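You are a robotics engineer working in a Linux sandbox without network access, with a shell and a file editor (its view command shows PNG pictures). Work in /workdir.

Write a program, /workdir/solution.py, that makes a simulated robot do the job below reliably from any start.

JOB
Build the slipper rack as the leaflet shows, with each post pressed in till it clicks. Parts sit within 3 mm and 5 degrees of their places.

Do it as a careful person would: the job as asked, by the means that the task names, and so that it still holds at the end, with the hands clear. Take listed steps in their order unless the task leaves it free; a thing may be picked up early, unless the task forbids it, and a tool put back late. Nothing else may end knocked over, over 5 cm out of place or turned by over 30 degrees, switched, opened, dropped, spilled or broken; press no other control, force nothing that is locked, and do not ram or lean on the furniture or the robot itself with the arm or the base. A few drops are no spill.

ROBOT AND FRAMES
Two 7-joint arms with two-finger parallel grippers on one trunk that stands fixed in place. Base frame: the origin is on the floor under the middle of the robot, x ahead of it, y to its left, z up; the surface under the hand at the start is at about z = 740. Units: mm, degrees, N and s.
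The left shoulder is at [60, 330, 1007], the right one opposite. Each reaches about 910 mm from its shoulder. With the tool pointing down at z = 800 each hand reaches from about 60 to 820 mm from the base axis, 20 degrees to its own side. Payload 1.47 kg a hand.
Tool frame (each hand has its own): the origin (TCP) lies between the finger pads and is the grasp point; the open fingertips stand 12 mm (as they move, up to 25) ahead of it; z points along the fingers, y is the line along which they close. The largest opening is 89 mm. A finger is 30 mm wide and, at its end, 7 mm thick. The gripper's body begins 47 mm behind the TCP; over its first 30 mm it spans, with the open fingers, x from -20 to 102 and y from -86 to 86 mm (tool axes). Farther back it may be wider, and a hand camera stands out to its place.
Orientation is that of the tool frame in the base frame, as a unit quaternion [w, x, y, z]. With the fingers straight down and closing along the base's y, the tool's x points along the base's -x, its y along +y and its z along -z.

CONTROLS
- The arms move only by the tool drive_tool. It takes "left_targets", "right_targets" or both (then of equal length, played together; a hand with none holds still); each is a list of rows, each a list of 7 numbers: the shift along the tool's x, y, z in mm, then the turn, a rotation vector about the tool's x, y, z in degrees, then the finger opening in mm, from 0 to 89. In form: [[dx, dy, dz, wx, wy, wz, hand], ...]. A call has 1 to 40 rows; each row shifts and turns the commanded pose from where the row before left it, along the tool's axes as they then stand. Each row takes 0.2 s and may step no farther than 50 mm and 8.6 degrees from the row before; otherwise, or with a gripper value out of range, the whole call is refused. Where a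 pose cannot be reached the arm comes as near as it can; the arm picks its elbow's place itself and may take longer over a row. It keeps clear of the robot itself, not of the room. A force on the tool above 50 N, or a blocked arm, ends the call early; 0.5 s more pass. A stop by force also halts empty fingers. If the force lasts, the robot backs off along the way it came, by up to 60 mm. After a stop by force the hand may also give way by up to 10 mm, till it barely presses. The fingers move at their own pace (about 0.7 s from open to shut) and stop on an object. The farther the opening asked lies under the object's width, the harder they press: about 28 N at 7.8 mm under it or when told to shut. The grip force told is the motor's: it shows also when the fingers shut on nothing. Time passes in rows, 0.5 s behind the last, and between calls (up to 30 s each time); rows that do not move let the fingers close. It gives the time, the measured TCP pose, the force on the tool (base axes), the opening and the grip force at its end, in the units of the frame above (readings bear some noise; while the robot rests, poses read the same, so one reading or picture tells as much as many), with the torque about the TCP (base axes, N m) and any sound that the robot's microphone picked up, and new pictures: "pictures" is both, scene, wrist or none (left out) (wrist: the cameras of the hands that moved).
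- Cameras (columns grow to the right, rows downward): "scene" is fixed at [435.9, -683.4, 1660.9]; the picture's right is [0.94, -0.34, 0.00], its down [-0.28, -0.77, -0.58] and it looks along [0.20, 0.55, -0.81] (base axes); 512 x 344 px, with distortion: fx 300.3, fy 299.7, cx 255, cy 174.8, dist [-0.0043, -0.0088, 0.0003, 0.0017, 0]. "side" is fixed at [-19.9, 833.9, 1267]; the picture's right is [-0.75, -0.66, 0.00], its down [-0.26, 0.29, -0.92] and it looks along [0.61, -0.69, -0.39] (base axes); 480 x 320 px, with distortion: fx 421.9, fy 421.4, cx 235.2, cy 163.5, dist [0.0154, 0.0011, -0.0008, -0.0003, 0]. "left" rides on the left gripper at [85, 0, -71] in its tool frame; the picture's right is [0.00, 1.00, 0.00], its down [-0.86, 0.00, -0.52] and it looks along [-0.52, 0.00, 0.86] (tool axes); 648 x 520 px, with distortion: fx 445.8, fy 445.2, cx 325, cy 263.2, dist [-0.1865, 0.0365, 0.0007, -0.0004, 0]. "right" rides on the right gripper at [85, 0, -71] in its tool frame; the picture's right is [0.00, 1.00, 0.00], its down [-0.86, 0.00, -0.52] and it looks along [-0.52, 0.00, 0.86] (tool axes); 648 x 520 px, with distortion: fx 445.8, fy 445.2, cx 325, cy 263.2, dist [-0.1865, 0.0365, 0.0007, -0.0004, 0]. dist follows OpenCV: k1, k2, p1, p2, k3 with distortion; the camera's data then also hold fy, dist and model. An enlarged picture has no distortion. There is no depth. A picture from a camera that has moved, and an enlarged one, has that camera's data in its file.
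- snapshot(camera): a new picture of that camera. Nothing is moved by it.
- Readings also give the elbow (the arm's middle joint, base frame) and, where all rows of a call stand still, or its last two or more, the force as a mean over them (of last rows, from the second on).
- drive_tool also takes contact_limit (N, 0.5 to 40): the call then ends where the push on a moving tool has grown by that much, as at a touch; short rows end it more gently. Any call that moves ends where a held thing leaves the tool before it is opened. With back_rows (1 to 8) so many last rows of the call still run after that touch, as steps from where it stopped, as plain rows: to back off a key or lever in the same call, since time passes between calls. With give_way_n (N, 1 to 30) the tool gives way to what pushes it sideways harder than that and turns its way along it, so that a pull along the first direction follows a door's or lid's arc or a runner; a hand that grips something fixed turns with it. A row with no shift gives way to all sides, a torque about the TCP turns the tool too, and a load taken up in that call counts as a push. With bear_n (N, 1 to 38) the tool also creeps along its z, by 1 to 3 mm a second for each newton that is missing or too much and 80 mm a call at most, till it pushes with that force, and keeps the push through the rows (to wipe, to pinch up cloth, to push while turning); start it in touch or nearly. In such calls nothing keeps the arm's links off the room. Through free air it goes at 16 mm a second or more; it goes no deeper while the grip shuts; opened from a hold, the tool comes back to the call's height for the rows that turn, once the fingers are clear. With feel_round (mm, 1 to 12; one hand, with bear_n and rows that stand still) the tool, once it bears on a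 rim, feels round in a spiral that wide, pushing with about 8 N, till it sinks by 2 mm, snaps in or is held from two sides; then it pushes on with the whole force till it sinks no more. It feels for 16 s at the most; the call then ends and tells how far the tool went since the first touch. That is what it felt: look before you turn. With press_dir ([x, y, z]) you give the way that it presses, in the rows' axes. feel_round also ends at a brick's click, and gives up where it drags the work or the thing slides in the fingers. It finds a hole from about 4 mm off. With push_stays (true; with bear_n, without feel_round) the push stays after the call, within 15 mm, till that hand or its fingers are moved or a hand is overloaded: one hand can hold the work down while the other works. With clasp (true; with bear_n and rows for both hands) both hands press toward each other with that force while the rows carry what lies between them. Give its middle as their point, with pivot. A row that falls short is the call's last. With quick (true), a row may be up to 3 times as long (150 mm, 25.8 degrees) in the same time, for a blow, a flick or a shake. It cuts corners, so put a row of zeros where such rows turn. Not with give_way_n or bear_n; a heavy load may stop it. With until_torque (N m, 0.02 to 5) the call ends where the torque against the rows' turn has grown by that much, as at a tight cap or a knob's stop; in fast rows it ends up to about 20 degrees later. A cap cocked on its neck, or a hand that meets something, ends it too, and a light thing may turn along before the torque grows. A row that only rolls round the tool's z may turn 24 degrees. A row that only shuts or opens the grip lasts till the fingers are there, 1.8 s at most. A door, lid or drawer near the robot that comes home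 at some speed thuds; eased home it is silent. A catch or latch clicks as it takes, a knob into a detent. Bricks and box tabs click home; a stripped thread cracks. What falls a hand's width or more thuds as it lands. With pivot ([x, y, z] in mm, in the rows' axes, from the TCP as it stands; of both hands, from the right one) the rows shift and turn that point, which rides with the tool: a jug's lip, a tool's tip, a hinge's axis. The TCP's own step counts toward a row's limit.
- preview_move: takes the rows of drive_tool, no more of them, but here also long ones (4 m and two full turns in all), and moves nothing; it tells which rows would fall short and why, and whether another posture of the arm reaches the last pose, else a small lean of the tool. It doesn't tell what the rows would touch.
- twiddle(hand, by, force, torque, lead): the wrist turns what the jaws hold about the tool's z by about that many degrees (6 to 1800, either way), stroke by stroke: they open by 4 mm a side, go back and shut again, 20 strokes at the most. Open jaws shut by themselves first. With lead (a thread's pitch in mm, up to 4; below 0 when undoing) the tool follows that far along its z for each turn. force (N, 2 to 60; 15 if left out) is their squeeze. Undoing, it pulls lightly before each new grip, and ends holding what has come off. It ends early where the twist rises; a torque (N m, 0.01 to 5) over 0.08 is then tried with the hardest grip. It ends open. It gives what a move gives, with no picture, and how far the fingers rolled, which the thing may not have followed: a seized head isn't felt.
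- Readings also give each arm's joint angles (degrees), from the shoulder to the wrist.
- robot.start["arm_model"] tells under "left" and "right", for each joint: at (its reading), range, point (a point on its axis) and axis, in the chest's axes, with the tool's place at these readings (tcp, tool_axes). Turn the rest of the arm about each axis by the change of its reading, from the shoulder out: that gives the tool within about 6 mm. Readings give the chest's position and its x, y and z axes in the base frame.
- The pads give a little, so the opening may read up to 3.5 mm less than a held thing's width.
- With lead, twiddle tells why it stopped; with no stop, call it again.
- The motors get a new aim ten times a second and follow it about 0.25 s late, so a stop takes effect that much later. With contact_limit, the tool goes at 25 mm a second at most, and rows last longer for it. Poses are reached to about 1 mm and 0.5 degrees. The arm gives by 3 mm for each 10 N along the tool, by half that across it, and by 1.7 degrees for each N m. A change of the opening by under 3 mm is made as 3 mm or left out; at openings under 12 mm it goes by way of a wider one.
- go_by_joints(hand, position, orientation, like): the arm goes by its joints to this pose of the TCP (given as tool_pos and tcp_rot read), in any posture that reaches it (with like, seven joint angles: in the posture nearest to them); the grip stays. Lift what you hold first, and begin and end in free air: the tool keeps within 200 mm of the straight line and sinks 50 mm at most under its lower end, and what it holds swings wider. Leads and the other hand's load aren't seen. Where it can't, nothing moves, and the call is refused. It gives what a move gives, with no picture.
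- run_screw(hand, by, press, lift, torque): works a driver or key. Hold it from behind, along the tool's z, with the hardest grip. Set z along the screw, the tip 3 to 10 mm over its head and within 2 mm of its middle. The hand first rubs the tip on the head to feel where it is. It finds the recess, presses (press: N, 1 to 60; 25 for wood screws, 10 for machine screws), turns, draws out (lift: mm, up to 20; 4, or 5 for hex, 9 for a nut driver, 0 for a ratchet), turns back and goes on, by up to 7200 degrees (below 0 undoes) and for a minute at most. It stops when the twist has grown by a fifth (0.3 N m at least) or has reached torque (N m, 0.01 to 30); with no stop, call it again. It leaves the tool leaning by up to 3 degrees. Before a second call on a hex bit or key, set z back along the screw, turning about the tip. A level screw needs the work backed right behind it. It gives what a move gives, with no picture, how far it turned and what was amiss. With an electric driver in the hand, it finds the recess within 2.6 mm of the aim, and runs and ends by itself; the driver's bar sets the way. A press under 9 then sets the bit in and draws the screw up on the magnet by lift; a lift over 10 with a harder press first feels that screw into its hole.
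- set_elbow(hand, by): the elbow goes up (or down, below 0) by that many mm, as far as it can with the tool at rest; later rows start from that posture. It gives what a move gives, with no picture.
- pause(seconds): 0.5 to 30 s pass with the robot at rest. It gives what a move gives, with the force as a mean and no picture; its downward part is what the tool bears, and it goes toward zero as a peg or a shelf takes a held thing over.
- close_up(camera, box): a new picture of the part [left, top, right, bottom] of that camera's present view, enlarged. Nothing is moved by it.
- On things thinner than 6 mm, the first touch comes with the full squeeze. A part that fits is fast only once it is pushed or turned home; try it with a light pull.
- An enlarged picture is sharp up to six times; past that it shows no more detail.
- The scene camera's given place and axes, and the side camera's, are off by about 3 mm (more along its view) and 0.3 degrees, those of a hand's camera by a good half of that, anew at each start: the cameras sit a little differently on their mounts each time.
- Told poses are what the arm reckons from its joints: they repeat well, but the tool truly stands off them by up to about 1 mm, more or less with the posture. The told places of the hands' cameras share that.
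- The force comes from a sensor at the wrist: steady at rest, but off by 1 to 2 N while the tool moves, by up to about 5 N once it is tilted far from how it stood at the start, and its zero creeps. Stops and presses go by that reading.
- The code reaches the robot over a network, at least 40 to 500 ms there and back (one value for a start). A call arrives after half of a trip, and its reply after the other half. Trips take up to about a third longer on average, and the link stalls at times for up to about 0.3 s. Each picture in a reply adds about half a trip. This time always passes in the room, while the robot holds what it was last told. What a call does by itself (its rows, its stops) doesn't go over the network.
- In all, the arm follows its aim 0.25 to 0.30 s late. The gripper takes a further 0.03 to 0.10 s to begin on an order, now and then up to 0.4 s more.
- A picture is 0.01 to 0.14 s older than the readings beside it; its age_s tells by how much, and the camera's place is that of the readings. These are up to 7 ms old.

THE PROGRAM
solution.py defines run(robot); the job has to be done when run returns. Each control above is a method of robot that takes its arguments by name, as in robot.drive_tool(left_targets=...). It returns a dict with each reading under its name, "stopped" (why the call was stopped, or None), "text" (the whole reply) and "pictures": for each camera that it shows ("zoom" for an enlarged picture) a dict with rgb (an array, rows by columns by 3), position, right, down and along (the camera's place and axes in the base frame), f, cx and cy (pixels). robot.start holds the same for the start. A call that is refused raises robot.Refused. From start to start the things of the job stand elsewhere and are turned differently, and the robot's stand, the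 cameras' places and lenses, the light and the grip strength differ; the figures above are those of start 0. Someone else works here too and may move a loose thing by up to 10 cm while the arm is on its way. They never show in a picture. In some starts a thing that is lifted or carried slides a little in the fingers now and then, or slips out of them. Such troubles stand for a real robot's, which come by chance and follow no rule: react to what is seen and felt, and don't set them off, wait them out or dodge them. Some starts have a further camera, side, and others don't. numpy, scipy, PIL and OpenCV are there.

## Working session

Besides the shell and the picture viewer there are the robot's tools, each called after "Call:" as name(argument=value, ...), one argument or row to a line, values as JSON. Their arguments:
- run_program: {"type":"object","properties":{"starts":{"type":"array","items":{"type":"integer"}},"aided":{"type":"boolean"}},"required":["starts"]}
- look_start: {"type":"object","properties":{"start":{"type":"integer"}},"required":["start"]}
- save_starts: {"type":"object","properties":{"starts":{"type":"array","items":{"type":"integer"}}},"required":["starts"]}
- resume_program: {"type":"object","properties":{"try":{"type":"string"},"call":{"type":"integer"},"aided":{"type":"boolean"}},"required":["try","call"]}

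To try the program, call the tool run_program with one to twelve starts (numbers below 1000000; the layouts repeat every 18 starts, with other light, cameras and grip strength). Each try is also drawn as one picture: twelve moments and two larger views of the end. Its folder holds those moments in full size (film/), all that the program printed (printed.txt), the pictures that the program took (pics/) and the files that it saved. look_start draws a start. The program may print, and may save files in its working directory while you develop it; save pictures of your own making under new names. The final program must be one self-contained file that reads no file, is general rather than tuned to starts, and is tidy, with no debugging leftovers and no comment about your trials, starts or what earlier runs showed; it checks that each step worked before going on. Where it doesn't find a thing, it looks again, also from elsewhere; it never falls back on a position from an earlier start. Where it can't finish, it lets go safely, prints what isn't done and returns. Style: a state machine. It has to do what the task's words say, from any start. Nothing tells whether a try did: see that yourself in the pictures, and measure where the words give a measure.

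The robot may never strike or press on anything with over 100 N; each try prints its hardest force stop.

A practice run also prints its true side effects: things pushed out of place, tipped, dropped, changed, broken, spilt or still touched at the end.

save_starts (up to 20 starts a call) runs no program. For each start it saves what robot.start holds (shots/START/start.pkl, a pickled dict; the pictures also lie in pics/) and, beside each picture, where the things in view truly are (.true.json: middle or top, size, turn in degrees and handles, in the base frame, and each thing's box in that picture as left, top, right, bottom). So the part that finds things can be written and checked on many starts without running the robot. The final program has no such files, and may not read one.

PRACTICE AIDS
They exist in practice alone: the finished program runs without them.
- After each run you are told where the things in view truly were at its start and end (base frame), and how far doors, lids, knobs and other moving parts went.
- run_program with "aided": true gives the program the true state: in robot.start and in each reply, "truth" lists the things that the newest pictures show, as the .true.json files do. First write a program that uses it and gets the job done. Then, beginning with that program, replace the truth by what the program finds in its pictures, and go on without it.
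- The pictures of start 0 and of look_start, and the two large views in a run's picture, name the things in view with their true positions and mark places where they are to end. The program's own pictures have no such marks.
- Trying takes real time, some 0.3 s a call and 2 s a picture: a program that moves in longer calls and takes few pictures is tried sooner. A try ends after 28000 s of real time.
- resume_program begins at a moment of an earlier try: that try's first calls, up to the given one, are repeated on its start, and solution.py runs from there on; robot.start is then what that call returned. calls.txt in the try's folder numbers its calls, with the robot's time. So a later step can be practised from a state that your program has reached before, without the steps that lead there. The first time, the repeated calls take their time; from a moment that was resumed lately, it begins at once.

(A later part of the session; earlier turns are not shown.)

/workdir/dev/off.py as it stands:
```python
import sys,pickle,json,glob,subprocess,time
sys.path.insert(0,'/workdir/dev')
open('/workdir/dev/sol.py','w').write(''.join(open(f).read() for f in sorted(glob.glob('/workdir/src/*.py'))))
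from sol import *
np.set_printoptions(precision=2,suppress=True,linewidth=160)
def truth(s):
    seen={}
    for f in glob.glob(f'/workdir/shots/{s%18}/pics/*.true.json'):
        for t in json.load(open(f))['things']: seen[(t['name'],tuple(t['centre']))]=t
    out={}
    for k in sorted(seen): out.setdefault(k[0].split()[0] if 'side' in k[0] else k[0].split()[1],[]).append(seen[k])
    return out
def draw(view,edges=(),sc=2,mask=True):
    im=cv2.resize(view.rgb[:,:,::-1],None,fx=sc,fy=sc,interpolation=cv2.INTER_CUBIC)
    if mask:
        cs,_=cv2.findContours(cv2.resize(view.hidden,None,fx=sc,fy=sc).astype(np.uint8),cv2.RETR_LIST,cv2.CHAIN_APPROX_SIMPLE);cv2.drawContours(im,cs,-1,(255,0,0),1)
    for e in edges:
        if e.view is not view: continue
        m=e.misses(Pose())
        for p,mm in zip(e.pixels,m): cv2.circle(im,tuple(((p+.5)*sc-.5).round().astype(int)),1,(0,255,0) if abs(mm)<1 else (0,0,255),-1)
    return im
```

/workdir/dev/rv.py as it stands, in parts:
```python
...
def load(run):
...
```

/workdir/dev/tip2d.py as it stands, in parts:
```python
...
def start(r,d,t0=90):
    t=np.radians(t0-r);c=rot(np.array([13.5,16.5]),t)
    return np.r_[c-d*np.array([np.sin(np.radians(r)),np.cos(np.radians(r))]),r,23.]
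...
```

```bash
cd /workdir; awk '/> locate t 961/,/> recover t 987/' runs/035_start104/log.txt | cut -c1-260; tail -22 runs/035_start104/log.txt | cut -c1-260; cat dev/devlog.py; ls runs/035_start104
```

```text
> locate t 961.1 call 424 rod [ 625.5 -215.3  762. ] -> [  0.  -42.  241.5]
    #425 r n26 [ 420.8 -197.8  831.5] h-2.0 l23.0 F [-0.4  0.3 -0.3] w 28.8 J -34 -16 62 156 -18 20 47 
    #426 r n2 [ 420.9 -197.9  831.6] h-2.0 l23.0 F [-0.4  0.  -0.4] w 28.8 J -34 -16 62 156 -18 20 46 
   fit v[68] rod steel [ 0.  -0.2  0.   0.   0.   0.  -0.4] share 0.78 n 40 [ 625.5 -215.5  762. ] h0.0 l0.0
> grasp t 968.8 call 426
    #427 r n9 [ 604.  -202.4  820.3] h-2.3 l23.4 F [-0.5  0.1 -0.4] w 28.8 J -120 -28 137 122 0 22 24 
    #428 r n13 [ 621.1 -212.5  774.4] h-2.0 l23.0 F [-0.6  0.2 -0.7] w 28.8 J -129 -36 144 119 6 17 20 
    #429 r n1 [ 620.6 -212.1  774.9] h-0.7 l22.8 F [-0.1  2.6 -0.6] w 13.9 J -129 -35 144 120 5 17 18 
    #430 r n6 [ 620.6 -213.   815.3] h-2.1 l23.0 F [-0.4 -0.1 -0.8] w 12.8 J -125 -30 139 120 4 22 20 
> align t 978.3 call 430
    #431 r n22 [ 479.1 -540.4 1060.5] h-25.1 l0.2 F [-0.5  0.3 -0.8] w 12.8 J -123 11 103 104 -11 79 7 
    #431 r n0 [ 479.1 -540.4 1060.5] h-25.1 l0.2 F [-0.5  0.3 -0.8] w 12.8 J -123 11 103 104 -11 79 7 
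> recover t 983.5 call 431 the robot refused a move (it found no way there; nothing moved)
> withdraw t 983.5 call 431
> put_back t 983.5 call 431
> set_down t 983.5 call 431
    #432 r n4 [ 480.2 -539.4 1060.1] h-25.1 l0.4 F [-0.6  0.2 -1.1] w 12.8 J -123 12 103 104 -11 79 7 
    #432 r n0 [ 480.2 -539.4 1060.1] h-25.1 l0.4 F [-0.6  0.2 -1.1] w 12.8 J -123 12 103 104 -11 79 7 
> recover t 985.4 call 432 the robot refused a move (it found no way there; nothing moved)
> withdraw t 985.4 call 432
> put_back t 985.4 call 432
> set_down t 985.4 call 432
    #433 r n4 [ 479.8 -540.2 1059.5] h-25.1 l0.2 F [-0.5  0.2 -0.7] w 12.8 J -123 11 103 104 -11 79 7 
    #433 r n0 [ 479.8 -540.2 1059.5] h-25.1 l0.2 F [-0.5  0.2 -0.7] w 12.8 J -123 11 103 104 -11 79 7 
> recover t 987.1 call 433 the robot refused a move (it found no way there; nothing moved)
> withdraw t 1010.4 call 446
> put_back t 1010.4 call 446
> set_down t 1010.4 call 446
    #447 r n4 [ 480.1 -540.1 1059.6] h-24.8 l0.4 F [-0.2  0.1 -1.2] w 12.8 J -123 12 103 104 -11 79 7 
    #447 r n0 [ 480.1 -540.1 1059.6] h-24.8 l0.4 F [-0.2  0.1 -1.2] w 12.8 J -123 12 103 104 -11 79 7 
> recover t 1012.2 call 447 the robot refused a move (it found no way there; nothing moved)
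> withdraw t 1012.2 call 447
> put_back t 1012.2 call 447
> set_down t 1012.2 call 447
    #448 r n4 [ 480.2 -540.3 1060.6] h-24.8 l0.2 F [-0.5  0.  -1. ] w 12.8 J -122 11 102 103 -11 79 7 
    #448 r n0 [ 480.2 -540.3 1060.6] h-24.8 l0.2 F [-0.5  0.  -1. ] w 12.8 J -122 11 102 103 -11 79 7 
> recover t 1014.0 call 448 the robot refused a move (it found no way there; nothing moved)
> give_up t 1014.0 call 448
    #449 r n40 [ 480.4 -540.1  864.1] h-24.8 l0.2 F [-0.3  0.4 -0.9] w 12.8 J -91 20 67 125 -24 50 16 
    #450 r n25 [ 480.1 -541.3  745.8] h-24.8 l0.2 F [-0.1 -1.8 -1.7] w 12.8 J -76 35 48 126 -43 38 28 ['stopped in row 25 (right hand): the force ']
    #451 r n1 [ 479.  -544.9  745.8] h-25.1 l0.5 F [-1.1 -6.4 -1.3] w 28.1 J -76 34 48 126 -44 38 29 ['heard: thud, thud']
    #452 r n4 [ 480.  -540.6  790.4] h-24.8 l0.2 F [-0.1  0.2 -0.7] w 28.3 J -80 28 55 126 -36 42 23 
> finish t 1031.9 call 452
    #453 r n12 [ 479.  -539.2 1061. ] h-24.8 l0.2 F [-0.2 -0.1 -0.8] w 28.3 J -123 12 104 104 -12 80 8 
    #454 r n2 [ 479.4 -540.1 1060. ] h-25.3 l0.3 F [-0.3  0.2 -0.4] w 28.3 J -123 12 103 104 -12 79 8 
    #455 r n0 [ 480.3 -539.7 1059.9] h-25.2 l0.2 F [-0.7  0.4 -0.5] w 28.3 J -23 -2 -4 104 0 78 -1 
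> report t 1039.2 call 455
# ---- development logging ----
import pickle,re,time as _time,traceback
_LOG=open('log.txt','w');_V=[];_S={'t':0,'n':0,'state':''}
np.set_printoptions(precision=1,suppress=True,linewidth=200)
def log(*a): print(*a,file=_LOG,flush=True)
def _pp(P):
    h,l=heading_and_lean(P.R) if P.R[2,2]<0 else (P.yaw,turn_onto(Z,P.R[:,2]));return '%s h%.1f l%.1f'%(P.p,h,length(l))
_order=Arm.order
def order(self,control,**k):
    def c(**kk):
        rep=control(**kk);_S['n']+=1;_S['t']=rep['t'];_S['rep']=rep;return rep
    try: return _order(self,c,**k)
    finally:
        rep=_S['rep']
        ex=[l[:42] if "force on the tool changed" in l else l[:260] for l in rep['text'].split('\n') if not l.startswith(('left_','right_','chest','t:','left joints','right joints')) and l.strip()]
        log('    #%d %s n%d'%(_S['n'],self.side[0],len(k.get(self.side+'_targets',()))),_pp(self.pose),'F',self.force,'w',self.opening,'J',*[round(x) for x in rep[self.side+'_joint angles']],ex or '')
Arm.order=order
_pres=presence
def presence(views,body,*a):
    r=_pres(views,body,*a);_S.setdefault('pres',[]).append('%s%.2f'%(body.shape.name[0],r));return r
_look=Arm.look
def look(self):
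    v=_look(self);b=_S['B']
    _V.append(dict(state=_S['state'],side=self.side,pic=_S['rep']['pictures'][self.side],opening=round(self.opening),usual=self.table_colour,cal=(self.calibration.mount.p,self.calibration.mount.R,self.calibration.tilt),
        bodies=[(x.shape.name,x.pose.p,x.pose.R,x in b.rack(),b.move is not None and x is b.move.part) for x in b.bodies() if x.shape.name!='leaflet'],held=self.held and (self.held.shape.name,self.held.pose.p,self.held.pose.R),truth=_S['rep'].get('truth')))
    v.index=len(_V)-1;return v
Arm.look=look
_fit=Fit.__init__
def fit(self,views,bodies,colours,*a,**k):
    _fit(self,views,bodies,colours,*a,**k)
    log('   fit v%s %s %s'%([getattr(v,'index',None) for v in views],bodies[0].shape.name,'+'.join(colours)),self.change,'share %.2f n %d'%(self.share,self.matched),_pp(self.pose))
Fit.__init__=fit
_cal=calibrate
def calibrate(views,base):
    c,s=_cal(views,base);log('   cal',c.mount.p,turn_vector(CAMERA_MOUNT.R.T@c.mount.R)*10,turn_vector(c.tilt)*10,'share %.2f'%s);return c,s
import io,base64,zlib
_ST=[]
def _names():
    d={k:v for k,v in globals().items() if isinstance(v,Shape)}
    d.update({'P%d'%i:p for i,p in enumerate(PLACES)});return d
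def _dump(b):
    ids={id(v):k for k,v in _names().items()};ids[id(b.left.robot)]='robot'
    ids.update({id(v):'C'+k for k,v in globals().items() if isinstance(v,type) and v.__module__==__name__})
    class P(pickle.Pickler):
        def persistent_id(_,o): return ids.get(id(o))
    f=io.BytesIO();P(f,2).dump(b);return zlib.compress(f.getvalue())
def _load(data,robot):
    d=_names();d['robot']=robot
    class U(pickle.Unpickler):
        def persistent_load(_,k): return d[k] if k in d else globals()[k[1:]]
    return U(io.BytesIO(zlib.decompress(data))).load()
def _wrap(name):
    f=getattr(Builder,name)
    def g(self,*a):
        if _S.get('pres'): log('   presence',*_S.pop('pres'))
        _S['state']=name;_S['B']=self;m=self.move
        if name!='recover': _ST.append((_S['n'],name,_dump(self)))
        log('>',name,'t',_S['t'],'call',_S['n'],*(a or ()),*([m.part.shape.name,m.part.pose.p,'->',m.goal.p] if m and name in('locate',) else []))
        return f(self,*a)
    setattr(Builder,name,g)
for _n in 'survey arrange calibrate choose locate grasp set_down align insert press recover finish search inspect give_up find_rack put_back withdraw report tidy turn_over'.split():
    if hasattr(Builder,_n): _wrap(_n)
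_run=run
def run(robot):
    try:
        if '_RESUME' in globals():
            _S['n'],name,data=_RESUME;b=_load(data,robot);_S['B']=b;b.__dict__.setdefault('failed_grasps',[])
            if 'experiment' in globals(): experiment(b)
            else: b.run(getattr(b,name))
        else: _run(robot)
    except Exception: log(traceback.format_exc());print('CRASH',traceback.format_exc()[-300:])
    finally: pickle.dump(_V,open('views.pkl','wb'));pickle.dump(_ST,open('states.pkl','wb'))
_ms=measure_stray
def measure_stray(views,part,others):
    p=_ms(views,part,others);b=Body(part.shape,p)
    log('   stray',part.shape.name,'mid',p@middle_of(part.shape),'axis',long_axis(b)*10,'roll',round(bearing(p.R[2,:0:-1])),'notch %.2f'%notch_contrast(views,p));return p
_lf=Arm.look_from
def look_from(self,pose,*a):
    v=_lf(self,pose,*a)
    if v.tool.p[2]-pose.p[2]>7: log('   eye raised',round(v.tool.p[2]-pose.p[2]))
    return v
Arm.look_from=look_from
calls.txt
film
film.png
log.txt
pics
printed.txt
solution.py
states.pkl
views.pkl
```

```bash
cd /workdir; for s in 100 101 102 103 105 106 107 108 109 110 111; do echo == $s; cat runs/035_start$s/printed.txt; grep -c go_by runs/035_start$s/calls.txt; tail -1 runs/035_start$s/calls.txt | cut -c1-100; done; grep -h go_by runs/035_start*/calls.txt | cut -c1-200 | head -40
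```

```text
== 100
The rack is built.
1
503 1246.8 s drive_tool
== 101
The rack is built.
0
488 1166.6 s drive_tool
== 102
Trouble: the base slipped out of the fingers.
The rack is built.
1
530 1345.3 s drive_tool
== 103
Trouble: the teal slipped out of the fingers.
Trouble: the fingers did not get hold of the pink.
Trouble: the post slipped out of the fingers.
Trouble: the rod slipped out of the fingers.
The rack is built.
1
640 1452.9 s drive_tool
== 105
Trouble: the fingers did not get hold of the pink.
The rack is built.
3
524 1146.0 s drive_tool
== 106
Trouble: the fingers did not get hold of the teal.
Trouble: the teal does not stand upright.
Trouble: the pink slipped out of the fingers.
The rack is built.
2
581 1305.6 s drive_tool
== 107
The rack is built.
3
483 1095.7 s drive_tool
== 108
The rack is built.
2
535 1165.0 s drive_tool
== 109
Trouble: the fingers did not get hold of the pink.
The rack is built.
1
522 1339.5 s drive_tool
== 110
The rack is built.
1
476 1071.3 s drive_tool
== 111
Trouble: the fingers did not get hold of the teal.
The rack is built.
2
529 1246.2 s drive_tool
44 128.6 s go_by_joints
82 234.9 s go_by_joints
396 900.6 s go_by_joints
42 121.5 s go_by_joints
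455 1039.2 s go_by_joints
2 9.6 s go_by_joints
4 18.8 s go_by_joints
200 449.2 s go_by_joints
3 15.0 s go_by_joints
175 395.8 s go_by_joints
2 10.1 s go_by_joints
57 161.6 s go_by_joints
210 486.6 s go_by_joints
3 15.2 s go_by_joints
248 546.2 s go_by_joints
451 1155.7 s go_by_joints
160 385.5 s go_by_joints
86 235.5 s go_by_joints
486 1139.7 s go_by_joints
```

```bash
cd /workdir; grep -H -B1 " n0 " runs/03*/log.txt runs/02*/log.txt | grep -v "w 8[0-9]\.\|w 2[6-9]\.\|w 3[0-9]\.\|w 0\.\|035_start104" | grep -v '^--' | cut -c1-200 | head -30; python - <<'E'
import pickle
s=pickle.load(open('shots/0/start.pkl','rb'))
for j in s['arm_model']['right']['joints'] if 'joints' in s['arm_model']['right'] else [s['arm_model']['right']]: print(j)
E
```

```text
runs/034_start5/log.txt-    #653 r n2 [ 480.6 -540.4 1059.8] h-25.2 l0.2 F [-0.1  0.3 -0.1] w 47.7 J -78 -3 50 104 2 78 -3 
runs/034_start5/log.txt:    #654 r n0 [ 479.7 -540.6 1060. ] h-25.2 l0.3 F [-0.4  0.1  0.6] w 47.7 J -28 -2 1 104 0 78 -2 
runs/020_start46/log.txt-    #437 r n20 [ 479.7 -540.  1059. ] h-24.7 l0.2 F [-0.1 -0.5 -0.7] w 12.9 J -98 -6 68 104 6 78 -6 
runs/020_start46/log.txt:    #438 r n0 [ 479.9 -539.7 1059.4] h-25.1 l0.3 F [-0.3 -0.2 -0.3] w 12.9 J -36 -2 9 104 0 78 -2 
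runs/020_start48/log.txt-    #443 r n2 [ 480.9 -539.7 1059.8] h-25.3 l0.3 F [0.  0.3 0.8] w 12.8 J -92 -4 63 104 4 78 -4 
runs/020_start48/log.txt:    #444 r n0 [ 480.1 -539.9 1060. ] h-25.1 l0.3 F [-0.3  0.2  0.8] w 12.8 J -31 -2 4 104 0 78 -2 
runs/024_start46/log.txt-    #209 l n13 [ 479.8  540.8 1060.5] h25.0 l0.3 F [-0.2  0.2 -0.6] w 24.1 J 65 -22 -78 103 -22 82 16 
runs/024_start46/log.txt:    #210 l n0 [ 479.6  540.2 1060. ] h25.0 l0.2 F [ 0.   0.4 -0.5] w 24.1 J -18 -2 -8 104 0 78 -1 
runs/024_start46/log.txt-    #242 l n13 [ 479.5  540.3 1061.3] h25.1 l0.2 F [ 0.   0.2 -0.6] w 24.1 J 59 -13 -78 103 -13 80 9 
runs/024_start46/log.txt:    #243 l n0 [ 480.5  539.7 1059.5] h25.1 l0.2 F [ 0.1  0.4 -0.6] w 24.1 J -16 -2 -11 104 0 78 -1 
runs/028_start12/log.txt-    #242 l n22 [ 479.5  539.6 1059. ] h25.0 l0.0 F [ 0.6  0.4 -3. ] w 12.7 J -110 32 103 102 -31 86 23 
runs/028_start12/log.txt:    #242 l n0 [ 479.5  539.6 1059. ] h25.0 l0.0 F [ 0.6  0.4 -3. ] w 12.7 J -110 32 103 102 -31 86 23 
runs/028_start12/log.txt-    #243 l n4 [ 479.7  539.5 1060.1] h25.0 l0.0 F [ 0.6  0.5 -2.9] w 12.7 J -110 32 103 102 -31 86 23 
runs/028_start12/log.txt:    #244 l n0 [ 479.4  539.9 1059.7] h25.0 l0.0 F [ 0.7  0.6 -2.8] w 12.7 J -40 -2 13 104 0 78 -2 
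{'at': [76.55, -35.71, -42.66, 118.54, -23.27, 89.34, -139.96], 'range': [[-175.0, 175.0], [-116.0, 118.0], [-175.0, 175.0], [-3.0, 181.0], [-175.0, 175.0], [-95.0, 178.0], [-175.0, 175.0]], 'point': [[60.0, -330.0, 0.0], [60.0, -330.0, 0.0], [20.2, -496.3, 237.9], [62.1, -474.1, 260.4], [344.7, -276.9, 327.9], [344.7, -276.9, 327.9], [403.0, -228.0, 231.0]], 'axis': [[0.0, 0.0, 1.0], [-0.9726, 0.2327, 0.0], [-0.1358, -0.5677, 0.8119], [-0.5872, 0.7062, 0.3956], [0.7659, 0.6429, -0.0107], [-0.6429, 0.7659, 0.0006], [0.0003, 0.001, -1.0]], 'slides': [False, False, False, False, False, False, False], 'tcp': [403.0, -227.8, 81.2], 'tool_axes': [[-1.0, 0.0006, -0.0003], [0.0006, 1.0, 0.001], [0.0003, 0.001, -1.0]]}
```

```bash
cd /workdir; grep -n -i "50 N\|force on the tool\b.*above\|stopped" runs/035_start110/log.txt | grep -v "the force '\]" | cut -c1-250 | head; awk '{ if (match($0,/F \[[^]]*\]/)) { s=substr($0,RSTART+3,RLENGTH-4); split(s,a," "); m=sqrt(a[1]^2+a[2]^2+a[3]^2); if (m>36) print NR": "$0 } }' runs/035_start110/log.txt | cut -c1-250
```

```text
40:    #26 l n8 [468.  146.1 767.9] h-90.0 l0.3 F [ 0.4  0.3 -1.9] w 12.9 J 23 16 1 134 0 30 -66 ['stopped in row 8 (left hand): the force on']
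118:    #80 l n13 [543.3  -4.2 849. ] h-34.6 l0.2 F [0.3 0.3 0.6] w 18.9 J 68 37 -41 95 27 58 -17 ['stopped in row 13 (left hand): the force o']
124:    #85 l n12 [543.7  -4.8 886.7] h-35.2 l0.1 F [0.8 0.1 0.9] w 0.0 J 67 33 -41 93 24 63 -15 ['stopped in row 12 (left hand): the force o']
151:    #102 l n13 [393.2  -4.1 850.5] h-55.1 l0.6 F [1.2 0.3 0.7] w 18.9 J 89 14 -45 125 14 47 -20 ['stopped in row 13 (left hand): the force o']
157:    #107 l n13 [393.3  -4.9 886.7] h-45.0 l0.3 F [0.7 0.1 0.9] w 0.0 J 89 9 -46 123 9 51 -6 ['stopped in row 12 (left hand): the force o']
184:    #124 l n14 [541.8 295.9 850.7] h4.8 l0.3 F [1.  0.3 1.1] w 18.9 J 59 21 -57 122 24 49 -8 ['stopped in row 14 (left hand): the force o']
190:    #129 l n13 [543.1 296.2 886.7] h-4.2 l0.2 F [ 0.6 -0.1  0.9] w 0.0 J 60 16 -59 120 16 53 -12 ['stopped in row 12 (left hand): the force o']
217:    #146 l n13 [394.3 295.5 849.1] h-14.8 l0.6 F [0.3 0.1 0.8] w 18.9 J 63 -25 -58 152 -30 47 14 ['stopped in row 13 (left hand): the force o']
223:    #151 l n13 [394.1 295.8 886.5] h-5.8 l0.2 F [ 0.6 -0.1  0.6] w 0.0 J 58 -30 -51 149 -28 55 22 ['stopped in row 12 (left hand): the force o']
224:    #152 l n5 [395.7 294.6 885.5] h-5.8 l0.1 F [ 0.1 -0.2  0.9] w 0.0 J 58 -29 -50 149 -28 54 22 ['heard: snap', 'stops so far: 1, the hardest at 50 N', 'stopped in row 4 (left hand): the force on the tool passed its limit at 50 N (the readings a
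```

```bash
cd /workdir; sed -n 218,232p runs/035_start110/log.txt | cut -c1-520; for s in 100 101 102 103 105 106 107 108 109 110 111; do echo == $s; grep -h "snap" runs/035_start$s/log.txt | sed 's/.*\(F \[[^]]*\]\).*/\1/' | tr '\n' ' '; echo; done
```

```text
    #147 l n1 [394.3 295.5 849.1] h-14.8 l0.6 F [0.7 0.2 0.1] w 31.4 J 63 -25 -58 152 -30 47 14 
    #148 l n4 [394.  296.  894.4] h-14.8 l0.5 F [0.8 0.  0.3] w 31.4 J 59 -32 -51 148 -29 57 15 
> press t 355.4 call 148
    #149 l n5 [392.8 296.4 907. ] h-5.8 l0.3 F [0.9 0.2 0.3] w 0.0 J 57 -33 -48 148 -28 59 23 
    #150 l n2 [391.8 295.7 898.4] h-5.8 l0.2 F [ 0.7 -0.1  0.2] w 0.0 J 57 -32 -49 149 -28 57 23 
    #151 l n13 [394.1 295.8 886.5] h-5.8 l0.2 F [ 0.6 -0.1  0.6] w 0.0 J 58 -30 -51 149 -28 55 22 ['stopped in row 12 (left hand): the force o']
    #152 l n5 [395.7 294.6 885.5] h-5.8 l0.1 F [ 0.1 -0.2  0.9] w 0.0 J 58 -29 -50 149 -28 54 22 ['heard: snap', 'stops so far: 1, the hardest at 50 N', 'stopped in row 4 (left hand): the force on the tool passed its limit at 50 N (the readings are from after the stop); the commanded pose is now the measured one']
    #153 l n6 [395.  295.9 885.3] h-5.7 l0.1 F [0.6 0.2 0.4] w 0.0 J 57 -30 -50 149 -28 54 22 ['stops so far: 1, the hardest at 50 N']
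    #154 l n3 [395.5 295.2 910.1] h-5.8 l0.1 F [0.3 0.1 0.3] w 0.0 J 56 -32 -47 147 -27 59 22 ['stops so far: 1, the hardest at 50 N']
> choose t 365.4 call 154
> find_rack t 365.4 call 154
    #155 l n13 [ 467.6  145.7 1060.9] h0.0 l0.3 F [0.9 0.1 0.1] w 31.8 J 65 -8 -38 108 -5 78 28 ['stops so far: 1, the hardest at 50 N']
    #156 l n2 [ 467.6  145.9 1061. ] h0.0 l0.2 F [0.8 0.  0.1] w 31.8 J 65 -8 -38 108 -5 78 28 ['stops so far: 1, the hardest at 50 N']
   fit v[34] base black+teal+pink+cap [-0.5 -0.3  0.   0.   0.  -0.  -0.2] share 0.89 n 406 [467.9 145.4 740. ] h89.9 l0.0
> locate t 369.9 call 156 teal [505.6 432.8 740. ] -> [-150.    0.  101.]
== 100
F [-5.9  3.7 24.8] F [-9.1  8.2 28.1] F [-2.7  0.2 36.4] F [-4.7  1.6 23.9] F [-1.7  0.6 22.7] F [-4.3  2.3 25.1] F [-3.7  0.7 25.5] F [-4.4  1.9 25.7] 
== 101
F [-4.4  4.5 24.8] F [-2.9  3.3 24.5] F [-7.5  2.8 27.8] F [-1.9  0.4 22.6] F [-1.1  1.1 23. ] F [-3.4  2.2 25.5] F [-2.7  0.9 24.4] F [-3.4  0.7 24.6] 
== 102
F [-7.   6.3 27.8] F [-1.   1.3 22.6] F [-7.3  0.7 26.5] F [-12.4   3.   31. ] F [-2.1  1.9 24.9] F [-2.5  2.7 24.7] F [-3.2  1.  24.8] F [-6.6  0.4 26.9] 
== 103
F [-4.5  3.7 23.9] F [-2.6  3.1 23.5] F [-7.7  1.4 27.5] F [-3.2  2.5 23.6] F [-2.9  1.5 23.5] F [-4.   2.2 24.3] F [-3.7  0.1 24.8] F [-5.4  0.3 26.3] 
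== 105
F [-6.1  4.2 25.8] F [-3.6  3.2 25.3] F [-8.   2.2 26.8] F [-1.4  0.4 21.5] F [-1.7  0.7 23.2] F [-3.2  2.  25.6] F [-4.2  0.6 25.6] F [-3.7  0.3 24. ] 
== 106
F [-6.2  4.9 25.3] F [-2.3  2.6 24. ] F [-6.3  1.5 25. ] F [-2.2  0.9 21.8] F [-1.   1.4 21.8] F [-3.3  2.8 24.3] F [-3.6  1.6 25. ] F [-2.7  1.6 24.8] 
== 107
F [-6.   6.3 25.6] F [-8.1  9.5 29. ] F [-8.   2.8 26.1] F [-8.   2.8 28.5] F [-1.8  2.5 23.7] F [-3.3  4.  25.4] F [-3.   2.6 24.2] F [-9.1  3.9 26.4] 
== 108
F [-2.4  2.8 23.7] F [-4.1  2.7 25.4] F [-5.9  0.8 27.1] F [-4.5  1.7 25.8] F [-1.8  0.6 22.8] F [-3.4  2.5 24.2] F [-3.9  0.4 25.1] F [-4.3  0.9 25.7] 
== 109
F [-0.9  0.2 34.4] F [-7.8  9.  28.8] F [-7.6  1.6 26. ] F [-1.4 -0.2 22.9] F [-2.1  0.9 23.4] F [-2.8  3.8 38.1] F [-4.1  0.3 25. ] F [-4.   0.6 25.1] 
== 110
F [-1.7  1.3 24.8] F [-0.6  1.4 22.9] F [-3.2  1.1 24.7] F [ 0.1 -0.2  0.9] F [-2.   2.8 25.1] F [-2.2  2.8 24.7] F [-3.1  0.8 24.3] F [-3.   1.9 25.1] 
== 111
F [-7.6  5.4 26.2] F [-2.7  3.  24.4] F [-6.9  0.9 24.7] F [-2.1  1.6 22.2] F [-2.7  3.2 23.9] F [-3.4  3.3 25.5] F [-3.1  0.6 24.8] F [-1.8  1.1 23.8] 
```

```bash
cd /workdir; for s in 103 105 106 109 111; do echo == $s; grep -B14 "recover.*\(get hold\|upright\)" runs/035_start$s/log.txt | grep -v "presence" | cut -c1-200 | tail -40; done
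```

```text
== 103
   fit v[11, 12] teal teal [-0.1 -2.   0.1  0.   0.   0.  -1.1] share 0.37 n 203 [649.9 489.3 752.8] h72.0 l0.0
   fit v[11, 12] teal teal [ 6.6  0.7 -4.3  0.  -0.3  0.2 -1.3] share 0.37 n 194 [649.3 496.5 750. ] h72.2 l0.3
   fit v[11, 12] teal teal [ 0.5  0.8 -0.1  0.   0.  -0.  -2.1] share 0.46 n 245 [647.4 490.7 754.3] h72.0 l0.0
   stray teal mid [647.7 488.8 757. ] axis [3.1 9.5 0. ] roll 0 notch 0.15
> arrange t 118.0 call 43
> locate t 118.0 call 43 pink [565.5 307.2 740. ] -> [539.4 509.8 740. ]
    #44 l n17 [564.5 306.3 843. ] h78.1 l0.3 F [0.2 0.1 0. ] w 31.4 J 5 16 -2 119 0 46 81 
    #45 l n2 [564.7 306.3 843.5] h78.1 l0.2 F [0.2 0.1 0. ] w 31.4 J 5 16 -2 119 0 46 81 
   fit v[13] pink pink [-1.8  0.2  0.   0.   0.   0.1 -0. ] share 0.90 n 333 [566.1 308.9 740. ] h-101.9 l0.0
> grasp t 128.3 call 45
    #46 l n4 [565.8 308.3 818.8] h78.1 l0.2 F [ 0.1  0.2 -0.2] w 31.4 J 4 18 -2 120 1 42 80 
    #47 l n13 [566.2 308.7 792.3] h78.2 l0.1 F [-0.1  0.4  0.7] w 31.4 J 4 22 -2 120 2 38 80 ['stopped in row 10 (left hand): the force o']
    #48 l n1 [566.2 308.4 792.3] h78.1 l0.2 F [0.2 0.1 0. ] w 31.4 J 4 22 -2 120 2 38 79 
    #49 l n5 [566.1 309.3 842.4] h78.1 l0.3 F [ 0.3  0.1 -0.4] w 31.4 J 5 16 -2 118 1 46 80 
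> recover t 134.8 call 49 the fingers did not get hold of the pink
== 105
    #357 l n11 [ 514.8   50.1 1118.7] h0.3 l0.2 F [-0.7 -0.3  0.2] w 31.9 J 8 14 30 76 -7 92 37 
    #358 l n2 [ 514.7   50.  1118.5] h0.2 l0.2 F [-0.7 -0.3  0.2] w 31.9 J 8 14 30 76 -7 91 37 
   fit v[61] base black+teal+pink+cap [-0.2 -0.4  0.   0.   0.   0.  -0.1] share 0.79 n 633 [515.3  49.8 740. ] h90.3 l0.0
> locate t 776.3 call 358 pink [616.8 352.2 740. ] -> [-150.    0.  218.]
    #359 l n26 [615.9 353.  844.7] h-103.4 l0.1 F [-0.5 -0.4  0.4] w 31.9 J -24 26 24 105 -14 51 -97 
    #360 l n2 [617.2 352.9 843. ] h-103.4 l0.1 F [-0.7 -0.3  0.2] w 31.9 J -24 27 24 105 -14 51 -97 
    #361 l n2 [617.1 352.9 843. ] h-103.4 l0.1 F [-0.7 -0.4  0.2] w 31.9 J -24 27 24 105 -14 51 -97 
   fit v[62] pink pink [-2.5 -1.8  0.   0.   0.  -0.1  0.1] share 0.86 n 319 [615.6 355.1 740. ] h-103.7 l0.0
> grasp t 784.9 call 361
    #362 l n4 [616.2 354.5 818.4] h-103.9 l0.4 F [-0.8 -0.4  0.3] w 31.9 J -23 29 23 106 -15 49 -96 
    #363 l n13 [615.1 355.1 767.7] h-103.9 l0.1 F [-0.8 -0.4  0.3] w 31.9 J -22 34 21 107 -18 42 -95 
    #364 l n1 [615.3 355.1 767.9] h-103.6 l0.1 F [-0.7 -0.3  0.2] w 0.0 J -22 34 21 107 -18 42 -94 
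    #365 l n1 [615.3 355.1 767.9] h-103.6 l0.1 F [-0.5 -0.3  0.2] w 31.9 J -22 34 21 107 -18 42 -94 
    #366 l n5 [615.9 355.1 817.9] h-103.6 l0.1 F [-0.8 -0.5  0.2] w 31.9 J -23 29 23 106 -15 48 -96 
> recover t 793.2 call 366 the fingers did not get hold of the pink
== 106
    #163 l n14 [ 563.4   10.4 1056.2] h0.2 l9.9 F [-0.2 -0.2  0. ] w 32.1 J 46 42 -36 45 27 107 22 
    #164 l n2 [ 563.4   10.6 1056.4] h0.2 l9.9 F [-0.1 -0.2 -0.1] w 32.1 J 46 42 -36 45 27 107 22 
   fit v[34] base black+teal+pink+cap [-0.3  0.9  0.   0.   0.  -0.  -0.2] share 0.87 n 405 [516.5  10.1 740. ] h90.4 l0.0
> locate t 372.3 call 164 teal [463.2 285.1 740. ] -> [-150.   -0.  101.]
    #165 l n22 [462.2 300.1 844.3] h88.4 l10.1 F [-0.2 -0.1  0.5] w 32.1 J 72 -2 -71 140 12 42 79 
    #166 l n2 [463.1 300.1 843.2] h88.9 l9.8 F [-0.5 -0.2  0.4] w 32.1 J 72 -2 -71 141 12 40 80 
    #167 l n2 [463.1 300.2 843.1] h88.9 l9.8 F [-0.3 -0.1  0.3] w 32.1 J 72 -2 -71 141 12 40 80 
   fit v[35] teal teal [ 0.9  0.4  0.   0.   0.   0.3 -0. ] share 0.83 n 310 [462.8 285.9 740. ] h88.8 l0.0
> grasp t 379.8 call 167
    #168 l n4 [463.6 295.6 820. ] h88.7 l10.2 F [-0.4 -0.3  0.7] w 32.1 J 70 8 -69 140 28 40 68 
    #169 l n2 [462.7 297.1 819.3] h88.7 l9.7 F [ 0.  -0.3  0.2] w 32.1 J 70 8 -69 141 27 40 69 
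    #170 l n13 [463.6 293.3 795. ] h88.8 l10.1 F [-0.7 -0.1  2.2] w 32.1 J 64 14 -61 140 38 39 61 ['stopped in row 9 (left hand): the force on']
    #171 l n1 [462.6 293.5 795.2] h88.8 l10.2 F [-0.3 -0.1  1. ] w 32.1 J 64 14 -61 140 38 39 61 
    #172 l n5 [463.2 301.9 843.6] h88.8 l10.2 F [0.1 0.1 0. ] w 32.1 J 72 -2 -72 140 12 41 79 
> recover t 387.4 call 172 the fingers did not get hold of the teal
--
   fit v[41, 42] teal teal [ 0.1  0.2  0.1  0.   0.  -0.8 -0.1] share 0.70 n 458 [475.8 336.1 757.1] h89.2 l0.0
   fit v[41, 42] teal teal [ 0.3  1.8 -8.3  0.   0.1 -0.8 -0.1] share 0.61 n 445 [474.2 336.3 756.7] h89.2 l0.1
   fit v[41, 42] teal teal [ 0.3  3.6 -0.   0.   0.  -0.8 -0.6] share 0.47 n 350 [472.4 336.3 765. ] h89.2 l0.0
   fit v[41, 42] teal teal [ 0.3 -1.3  3.9  0.   0.1 -0.9 -0.9] share 0.44 n 301 [477.3 336.3 756.6] h89.1 l0.1
   fit v[41, 42] teal teal [ 1.7 -2.1  0.1  0.   0.  -0.8 -0.6] share 0.32 n 213 [478.1 337.7 752.7] h89.2 l0.0
   fit v[41, 42] teal teal [-6.6  1.5 -3.8  0.   0.2 -0.9 -0.6] share 0.35 n 246 [474.5 329.4 750.6] h89.1 l0.2
   fit v[41, 42] teal teal [-2.3  1.5 -0.2  0.   0.  -0.8 -1.8] share 0.40 n 279 [474.5 333.7 754.1] h89.2 l0.0
   stray teal mid [475.8 336.1 757.1] axis [ 0.1 10.   0. ] roll 0 notch 0.29
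> choose t 434.3 call 190
> locate t 434.3 call 190 teal [514.1 337.9 740. ] -> [599.2 489.8 740. ]
    #191 l n20 [532.1 337.4 844.4] h-87.9 l12.3 F [ 0.2 -0.4 -0.1] w 32.3 J 13 19 -15 113 6 62 -93 
    #192 l n2 [533.5 338.  845.5] h-87.9 l12.3 F [ 0.3 -0.2 -0.1] w 32.3 J 13 19 -15 112 6 62 -93 
    #193 l n2 [533.4 337.9 845.4] h-87.9 l12.3 F [ 0.  -0.2  0.1] w 32.3 J 13 19 -15 112 6 62 -93 
   fit v[43] teal teal [-0.   0.6  0.   0.   0.   0.1  0.1] share 0.56 n 250 [514.8 337.9 740. ] h-87.7 l0.0
> recover t 446.3 call 193 the teal does not stand upright
== 109
    #374 l n2 [ 468.7   57.9 1118.7] h1.0 l0.2 F [-0.6 -0.2 -0.1] w 32.0 J 26 4 8 88 0 88 35 
   fit v[63] base black+teal+pink+cap [-1.1  0.4  0.   0.   0.  -0.2 -0. ] share 0.89 n 706 [467.8  56.9 740. ] h90.8 l0.0
> locate t 957.5 call 374 pink [547.1 329.3 740. ] -> [-150.    0.  218.]
    #375 l n20 [545.5 329.5 842.8] h-47.8 l0.2 F [-0.2 -0.6  0.8] w 32.0 J 7 13 -7 123 2 44 -49 
    #376 l n2 [547.2 328.9 843.1] h-47.8 l0.2 F [-0.1  0.   0.2] w 32.0 J 7 13 -7 123 2 45 -49 
    #377 l n2 [547.2 329.  843.1] h-47.8 l0.2 F [-0.1  0.   0.2] w 32.0 J 7 13 -7 123 2 45 -49 
   fit v[64] pink pink [-2.   3.6  0.   0.   0.  -2.   0.1] share 0.91 n 363 [548.3 333.2 740. ] h-49.6 l0.0
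> grasp t 965.9 call 377
    #378 l n4 [547.9 333.3 818.8] h-49.5 l0.6 F [0.1 0.1 0.4] w 32.0 J 6 16 -7 124 2 41 -51 
    #379 l n2 [548.8 332.7 817.9] h-49.5 l0.2 F [-0.2 -0.2  0. ] w 32.0 J 6 16 -6 123 3 41 -52 
    #380 l n13 [548.2 333.9 768.7] h-49.5 l0.2 F [ 0.  -0.3  0.2] w 32.0 J 7 22 -8 124 6 34 -54 
    #381 l n1 [548.2 334.  768.8] h-49.5 l0.2 F [-0.1 -0.3  0.2] w 0.0 J 7 22 -8 124 6 34 -54 
    #382 l n1 [548.2 334.  768.8] h-49.5 l0.2 F [ 0.  -0.3  0.3] w 32.0 J 7 22 -8 124 6 34 -54 
    #383 l n5 [547.8 334.2 819.3] h-49.5 l0.1 F [-0.2  0.1  0.1] w 32.0 J 8 16 -8 124 4 41 -53 
> recover t 977.7 call 383 the fingers did not get hold of the pink
== 111
   fit v[3] pink pink [-0.9  0.2  0.   0.   0.  -0.6 -0.4] share 0.85 n 166 [657.7 523.1 740. ] h83.4 l0.0
   fit v[3] pink pink [-0.1  0.9  0.   0.   0.   1.2 -0. ] share 0.98 n 278 [593.1 465.9 740. ] h94.2 l0.0
> arrange t 45.0 call 16
> locate t 45.0 call 16 teal [619.9 295.7 740. ] -> [550.6 650.6 740. ]
    #17 l n16 [618.9 297.  843.9] h-4.8 l0.3 F [-0.3  0.2 -0.4] w 32.0 J 15 26 -13 104 7 51 -6 
    #18 l n2 [619.6 294.6 843.6] h-4.8 l0.3 F [ 0.2  0.2 -0.5] w 32.0 J 15 26 -13 104 7 51 -6 
    #19 l n2 [619.6 294.7 843.6] h-4.8 l0.3 F [ 0.1  0.2 -0.8] w 32.0 J 15 26 -13 104 7 51 -6 
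   fit v[5] teal teal [ 0.2 -0.3  0.   0.   0.  -0.1 -0. ] share 0.88 n 320 [620.1 295.4 740. ] h-5.1 l0.0
> grasp t 58.6 call 19
    #20 l n4 [619.6 295.2 818.9] h-5.3 l0.3 F [-0.2  0.5  0. ] w 32.0 J 15 28 -12 106 8 47 -7 
    #21 l n13 [621.2 295.5 806.6] h-5.3 l0.2 F [-0.1  0.1  0.8] w 32.0 J 14 29 -12 106 8 46 -7 ['stopped in row 6 (left hand): the force on']
    #22 l n1 [620.1 295.4 806.7] h-5.3 l0.3 F [ 0.3  0.6 -0.5] w 32.0 J 14 29 -12 106 8 46 -7 
    #23 l n5 [620.3 295.1 856.7] h-5.3 l0.3 F [-0.3  0.  -0.6] w 32.0 J 15 24 -13 104 7 52 -6 
> recover t 65.1 call 23 the fingers did not get hold of the teal
```

```bash
cd /workdir; python dev/rv.py 2 1.0 035_start106:43,41 ; sed -n '/recover t 446.3/,/> align/p' runs/035_start106/log.txt | grep -v "fit v\[.*, .*\] teal teal" | cut -c1-180 | head -90
```

```text
> recover t 446.3 call 193 the teal does not stand upright
> withdraw t 446.3 call 193
    #194 l n5 [532.5 337.9 905.7] h-88.0 l11.7 F [ 0.3 -0.1 -0.2] w 32.3 J 13 14 -15 109 4 70 -92 
> survey t 448.1 call 194
    #195 l n24 [ 481.   539.7 1060.4] h25.2 l0.3 F [-0.4 -0.3 -0.4] w 32.3 J 1 -2 -27 103 -1 79 -1 
    #196 r n11 [ 633.4 -509.7 1135.2] h0.0 l30.9 F [-0.4  0.2  0. ] w 88.8 J -47 3 27 98 12 51 -25 
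    #197 r n2 [ 633.4 -509.8 1135.3] h-0.1 l30.9 F [-0.4  0.1  0.1] w 88.8 J -47 2 27 98 12 51 -25 
    #198 r n12 [ 633.2 -228.5 1134.1] h0.1 l30.9 F [-0.3  0.2 -0.1] w 88.8 J -32 -3 42 104 -5 48 14 
    #199 r n2 [ 633.9 -230.  1135. ] h0.0 l30.9 F [-0.3  0.1  0.1] w 88.8 J -32 -3 42 104 -5 48 14 
    #200 r n2 [ 633.8 -229.9 1134.9] h0.1 l30.9 F [-0.4  0.1  0. ] w 88.8 J -32 -3 42 104 -5 48 14 
    #201 r n16 [ 480.1 -540.  1057.4] h-25.1 l0.5 F [-0.1  0.  -0.2] w 88.8 J -48 -2 20 104 1 78 -2 
    #202 r n2 [ 479.7 -540.1 1060.7] h-25.0 l0.3 F [-0.1  0.2 -0.1] w 88.8 J -48 -2 21 104 1 78 -2 
    #203 l n20 [ 603.    80.  1132.8] h-0.1 l31.0 F [-1.  -0.6 -0.4] w 88.8 J 22 3 7 97 -19 54 37 
    #204 l n2 [ 604.    79.7 1135.5] h-0.1 l31.0 F [-1.  -0.6 -0.2] w 88.8 J 22 3 7 96 -19 54 37 
    #205 l n2 [ 604.    79.7 1135.7] h-0.1 l31.0 F [-1.2 -0.3 -0.3] w 88.8 J 22 3 7 96 -19 54 37 
    #206 l n15 [ 592.5  440.4 1134.8] h-0.1 l31.0 F [-1.4 -0.5 -0.4] w 88.8 J 7 -10 -20 112 4 48 -15 
    #207 l n2 [ 592.6  440.1 1134.8] h-0.1 l31.0 F [-1.  -0.5 -0.2] w 88.8 J 7 -10 -20 112 4 48 -15 
    #208 l n12 [ 824.   329.6 1076.1] h0.5 l30.9 F [-1.  -0.6 -0.2] w 88.8 J 10 40 -17 56 14 55 -5 
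    #209 l n2 [ 823.6  329.8 1076.6] h0.5 l30.9 F [-1.1 -0.3 -0.4] w 88.8 J 10 40 -17 56 14 55 -5 
   fit v[46] base black [ 3.1  3.6  0.   0.   0.   0.4 -0.1] share 0.83 n 138 [516.4   9.1 740. ] h90.4 l0.0
   fit v[46] base black+teal+pink+cap [-0.1 -0.5  0.   0.   0.   0.2 -0.1] share 0.86 n 250 [516.3   9.2 740. ] h90.4 l0.0
   fit v[47] teal teal [-0.4 -2.5  0.   0.   0.  -0.8 -0.1] share 0.85 n 176 [514.5 337.7 740. ] h92.2 l0.0
   fit v[47] teal teal [-0.8 -3.3  0.   0.   0.  -0.8 -0.1] share 0.95 n 190 [475.3 335.2 740. ] h89.2 l0.0
   fit v[47] pink pink [-1.2 -1.2  0.   0.   0.   0.8 -0.1] share 0.97 n 237 [603.2 284.8 740. ] h90.8 l0.0
   fit v[47] pink pink [ 0.3  0.5  0.   0.   0.   0.4 -0. ] share 0.97 n 228 [661.5 292.3 740. ] h93.4 l0.0
   presence p1.00 p0.08 p1.00 p0.05 p1.00 p0.00 p1.00 p0.11 r1.00 r1.00 r1.00 r1.00 r1.00 r1.00
> tidy t 483.3 call 209
    #210 l n20 [416.2 335.6 928.8] h0.5 l30.9 F [-1.  -0.7 -0.4] w 88.8 J 8 -40 -14 170 -20 20 13 
    #211 l n2 [417.6 335.4 926.6] h1.0 l30.9 F [-1.2 -0.3 -0.3] w 88.8 J 8 -39 -13 170 -20 19 14 
    #212 l n2 [417.5 335.4 926.6] h1.0 l30.9 F [-1.2 -0.6 -0.1] w 88.8 J 8 -39 -13 170 -20 19 14 
    #213 l n7 [537.3 338.8 928.3] h1.0 l30.9 F [-1.3 -0.3 -0.4] w 88.8 J 16 -11 -19 148 -12 11 9 
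    #214 l n2 [537.1 338.8 928.4] h1.0 l30.9 F [-1.1 -0.3 -0.3] w 88.8 J 16 -11 -19 148 -12 11 9 
   stray teal mid [513.6 338.3 756.9] axis [  0.4 -10.    0. ] roll 0 notch 0.31
> choose t 496.6 call 214
> locate t 496.6 call 214 teal [475.3 335.2 740. ] -> [609.2 489.8 740. ]
    #215 l n18 [456.1 334.7 845.6] h89.4 l12.1 F [-1.   0.2  0. ] w 32.3 J 4 -9 -4 153 -1 24 89 
    #216 l n2 [456.1 334.8 845.9] h89.4 l12.1 F [-1.   0.1  0. ] w 32.3 J 4 -9 -4 153 -1 24 89 
   fit v[51] teal teal [ 1.   0.6  0.   0.   0.   0.  -0.1] share 0.95 n 406 [474.7 336.2 740. ] h89.2 l0.0
> grasp t 507.0 call 216
    #217 l n4 [459.9 335.6 821. ] h88.9 l11.7 F [-0.9 -0.1 -0.1] w 32.3 J 4 -4 -5 153 0 19 88 
    #218 l n13 [472.5 337.3 771.8] h89.3 l12.3 F [-0.9  0.  -0.1] w 32.3 J 3 8 -4 151 5 9 84 
    #219 l n1 [472.3 337.2 773.1] h89.4 l12.1 F [-1.6 -0.2  3.1] w 16.8 J 3 8 -4 151 5 9 84 
    #220 l n6 [471.8 337.1 811. ] h89.4 l12.1 F [-0.9  0.  -0.8] w 16.8 J 4 0 -5 151 2 17 87 
> set_down t 514.7 call 220
    #221 l n15 [658.8 517.3 921.4] h106.3 l0.3 F [-0.5 -0.1 -0.8] w 16.8 J -8 34 -12 79 7 68 85 
    #222 l n2 [658.7 517.3 921.3] h106.3 l0.3 F [-0.7  0.2 -0.8] w 16.8 J -8 34 -12 79 7 68 85 
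    #223 l n7 [609.3 489.6 827.9] h106.2 l0.2 F [-0.5  0.2 -1.2] w 16.8 J -6 29 -12 102 8 50 85 
    #224 l n12 [608.8 489.5 780.3] h106.1 l0.3 F [-0.5  0.1 -0.8] w 16.8 J -6 34 -11 104 9 44 84 
    #225 l n8 [610.6 489.4 770.9] h106.3 l0.1 F [-0.5  0.6  1.9] w 16.8 J -6 35 -11 103 10 43 84 
    #226 l n1 [610.2 489.3 770.8] h106.3 l0.1 F [-0.7  0.3 -0.1] w 32.1 J -6 35 -11 103 10 43 84 
    #227 l n4 [609.9 489.7 813.5] h106.3 l0.3 F [-0.3  0.3 -0.4] w 32.1 J -5 31 -12 102 8 48 85 
> choose t 529.8 call 227
> find_rack t 529.8 call 227
    #228 l n26 [ 515.6    8.4 1060. ] h0.7 l0.3 F [-0.3  0.3 -0.3] w 32.1 J 24 17 14 81 -4 83 39 
    #229 l n2 [ 515.6    8.6 1060.1] h0.7 l0.3 F [-0.6  0.2 -0.4] w 32.1 J 24 17 14 81 -4 83 39 
   fit v[53] base black+teal+pink+cap [ 0.7 -0.2  0.   0.   0.   0.1 -0.2] share 0.89 n 406 [516.5   9.9 740. ] h90.5 l0.0
> locate t 536.7 call 229 teal [514.4 338.3 740. ] -> [-150.   -0.  101.]
    #230 l n22 [516.4 337.2 842.2] h-87.8 l0.4 F [-0.7  0.2 -0.4] w 32.1 J 1 8 -2 130 1 42 -90 
    #231 l n2 [514.8 337.8 843.5] h-87.7 l0.4 F [-0.2  0.2 -0.4] w 32.1 J 1 8 -2 130 0 43 -89 
    #232 l n2 [514.8 337.7 843.4] h-87.7 l0.4 F [-0.3  0.3 -0.4] w 32.1 J 1 8 -2 130 0 43 -89 
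   fit v[54] teal teal [-0.1  0.6  0.   0.   0.  -0.3 -0.1] share 0.91 n 328 [515.  338.4 740. ] h-87.9 l0.0
> grasp t 544.1 call 232
    #233 l n4 [514.5 338.3 818.5] h-87.8 l0.4 F [-0.4  0.3 -0.1] w 32.1 J 1 10 -2 131 1 38 -90 
    #234 l n13 [514.3 337.9 767.8] h-88.2 l0.2 F [-0.4  0.2 -0.2] w 32.1 J 1 17 -2 132 1 30 -90 
    #235 l n1 [514.3 337.9 767.8] h-88.4 l0.4 F [-0.4  0.4 -0.3] w 16.8 J 1 18 -2 132 1 31 -90 
    #236 l n6 [514.  337.8 807.9] h-88.4 l0.4 F [-0.4  0.2 -1.2] w 16.8 J 1 12 -2 131 0 37 -89 
> align t 552.0 call 236
```

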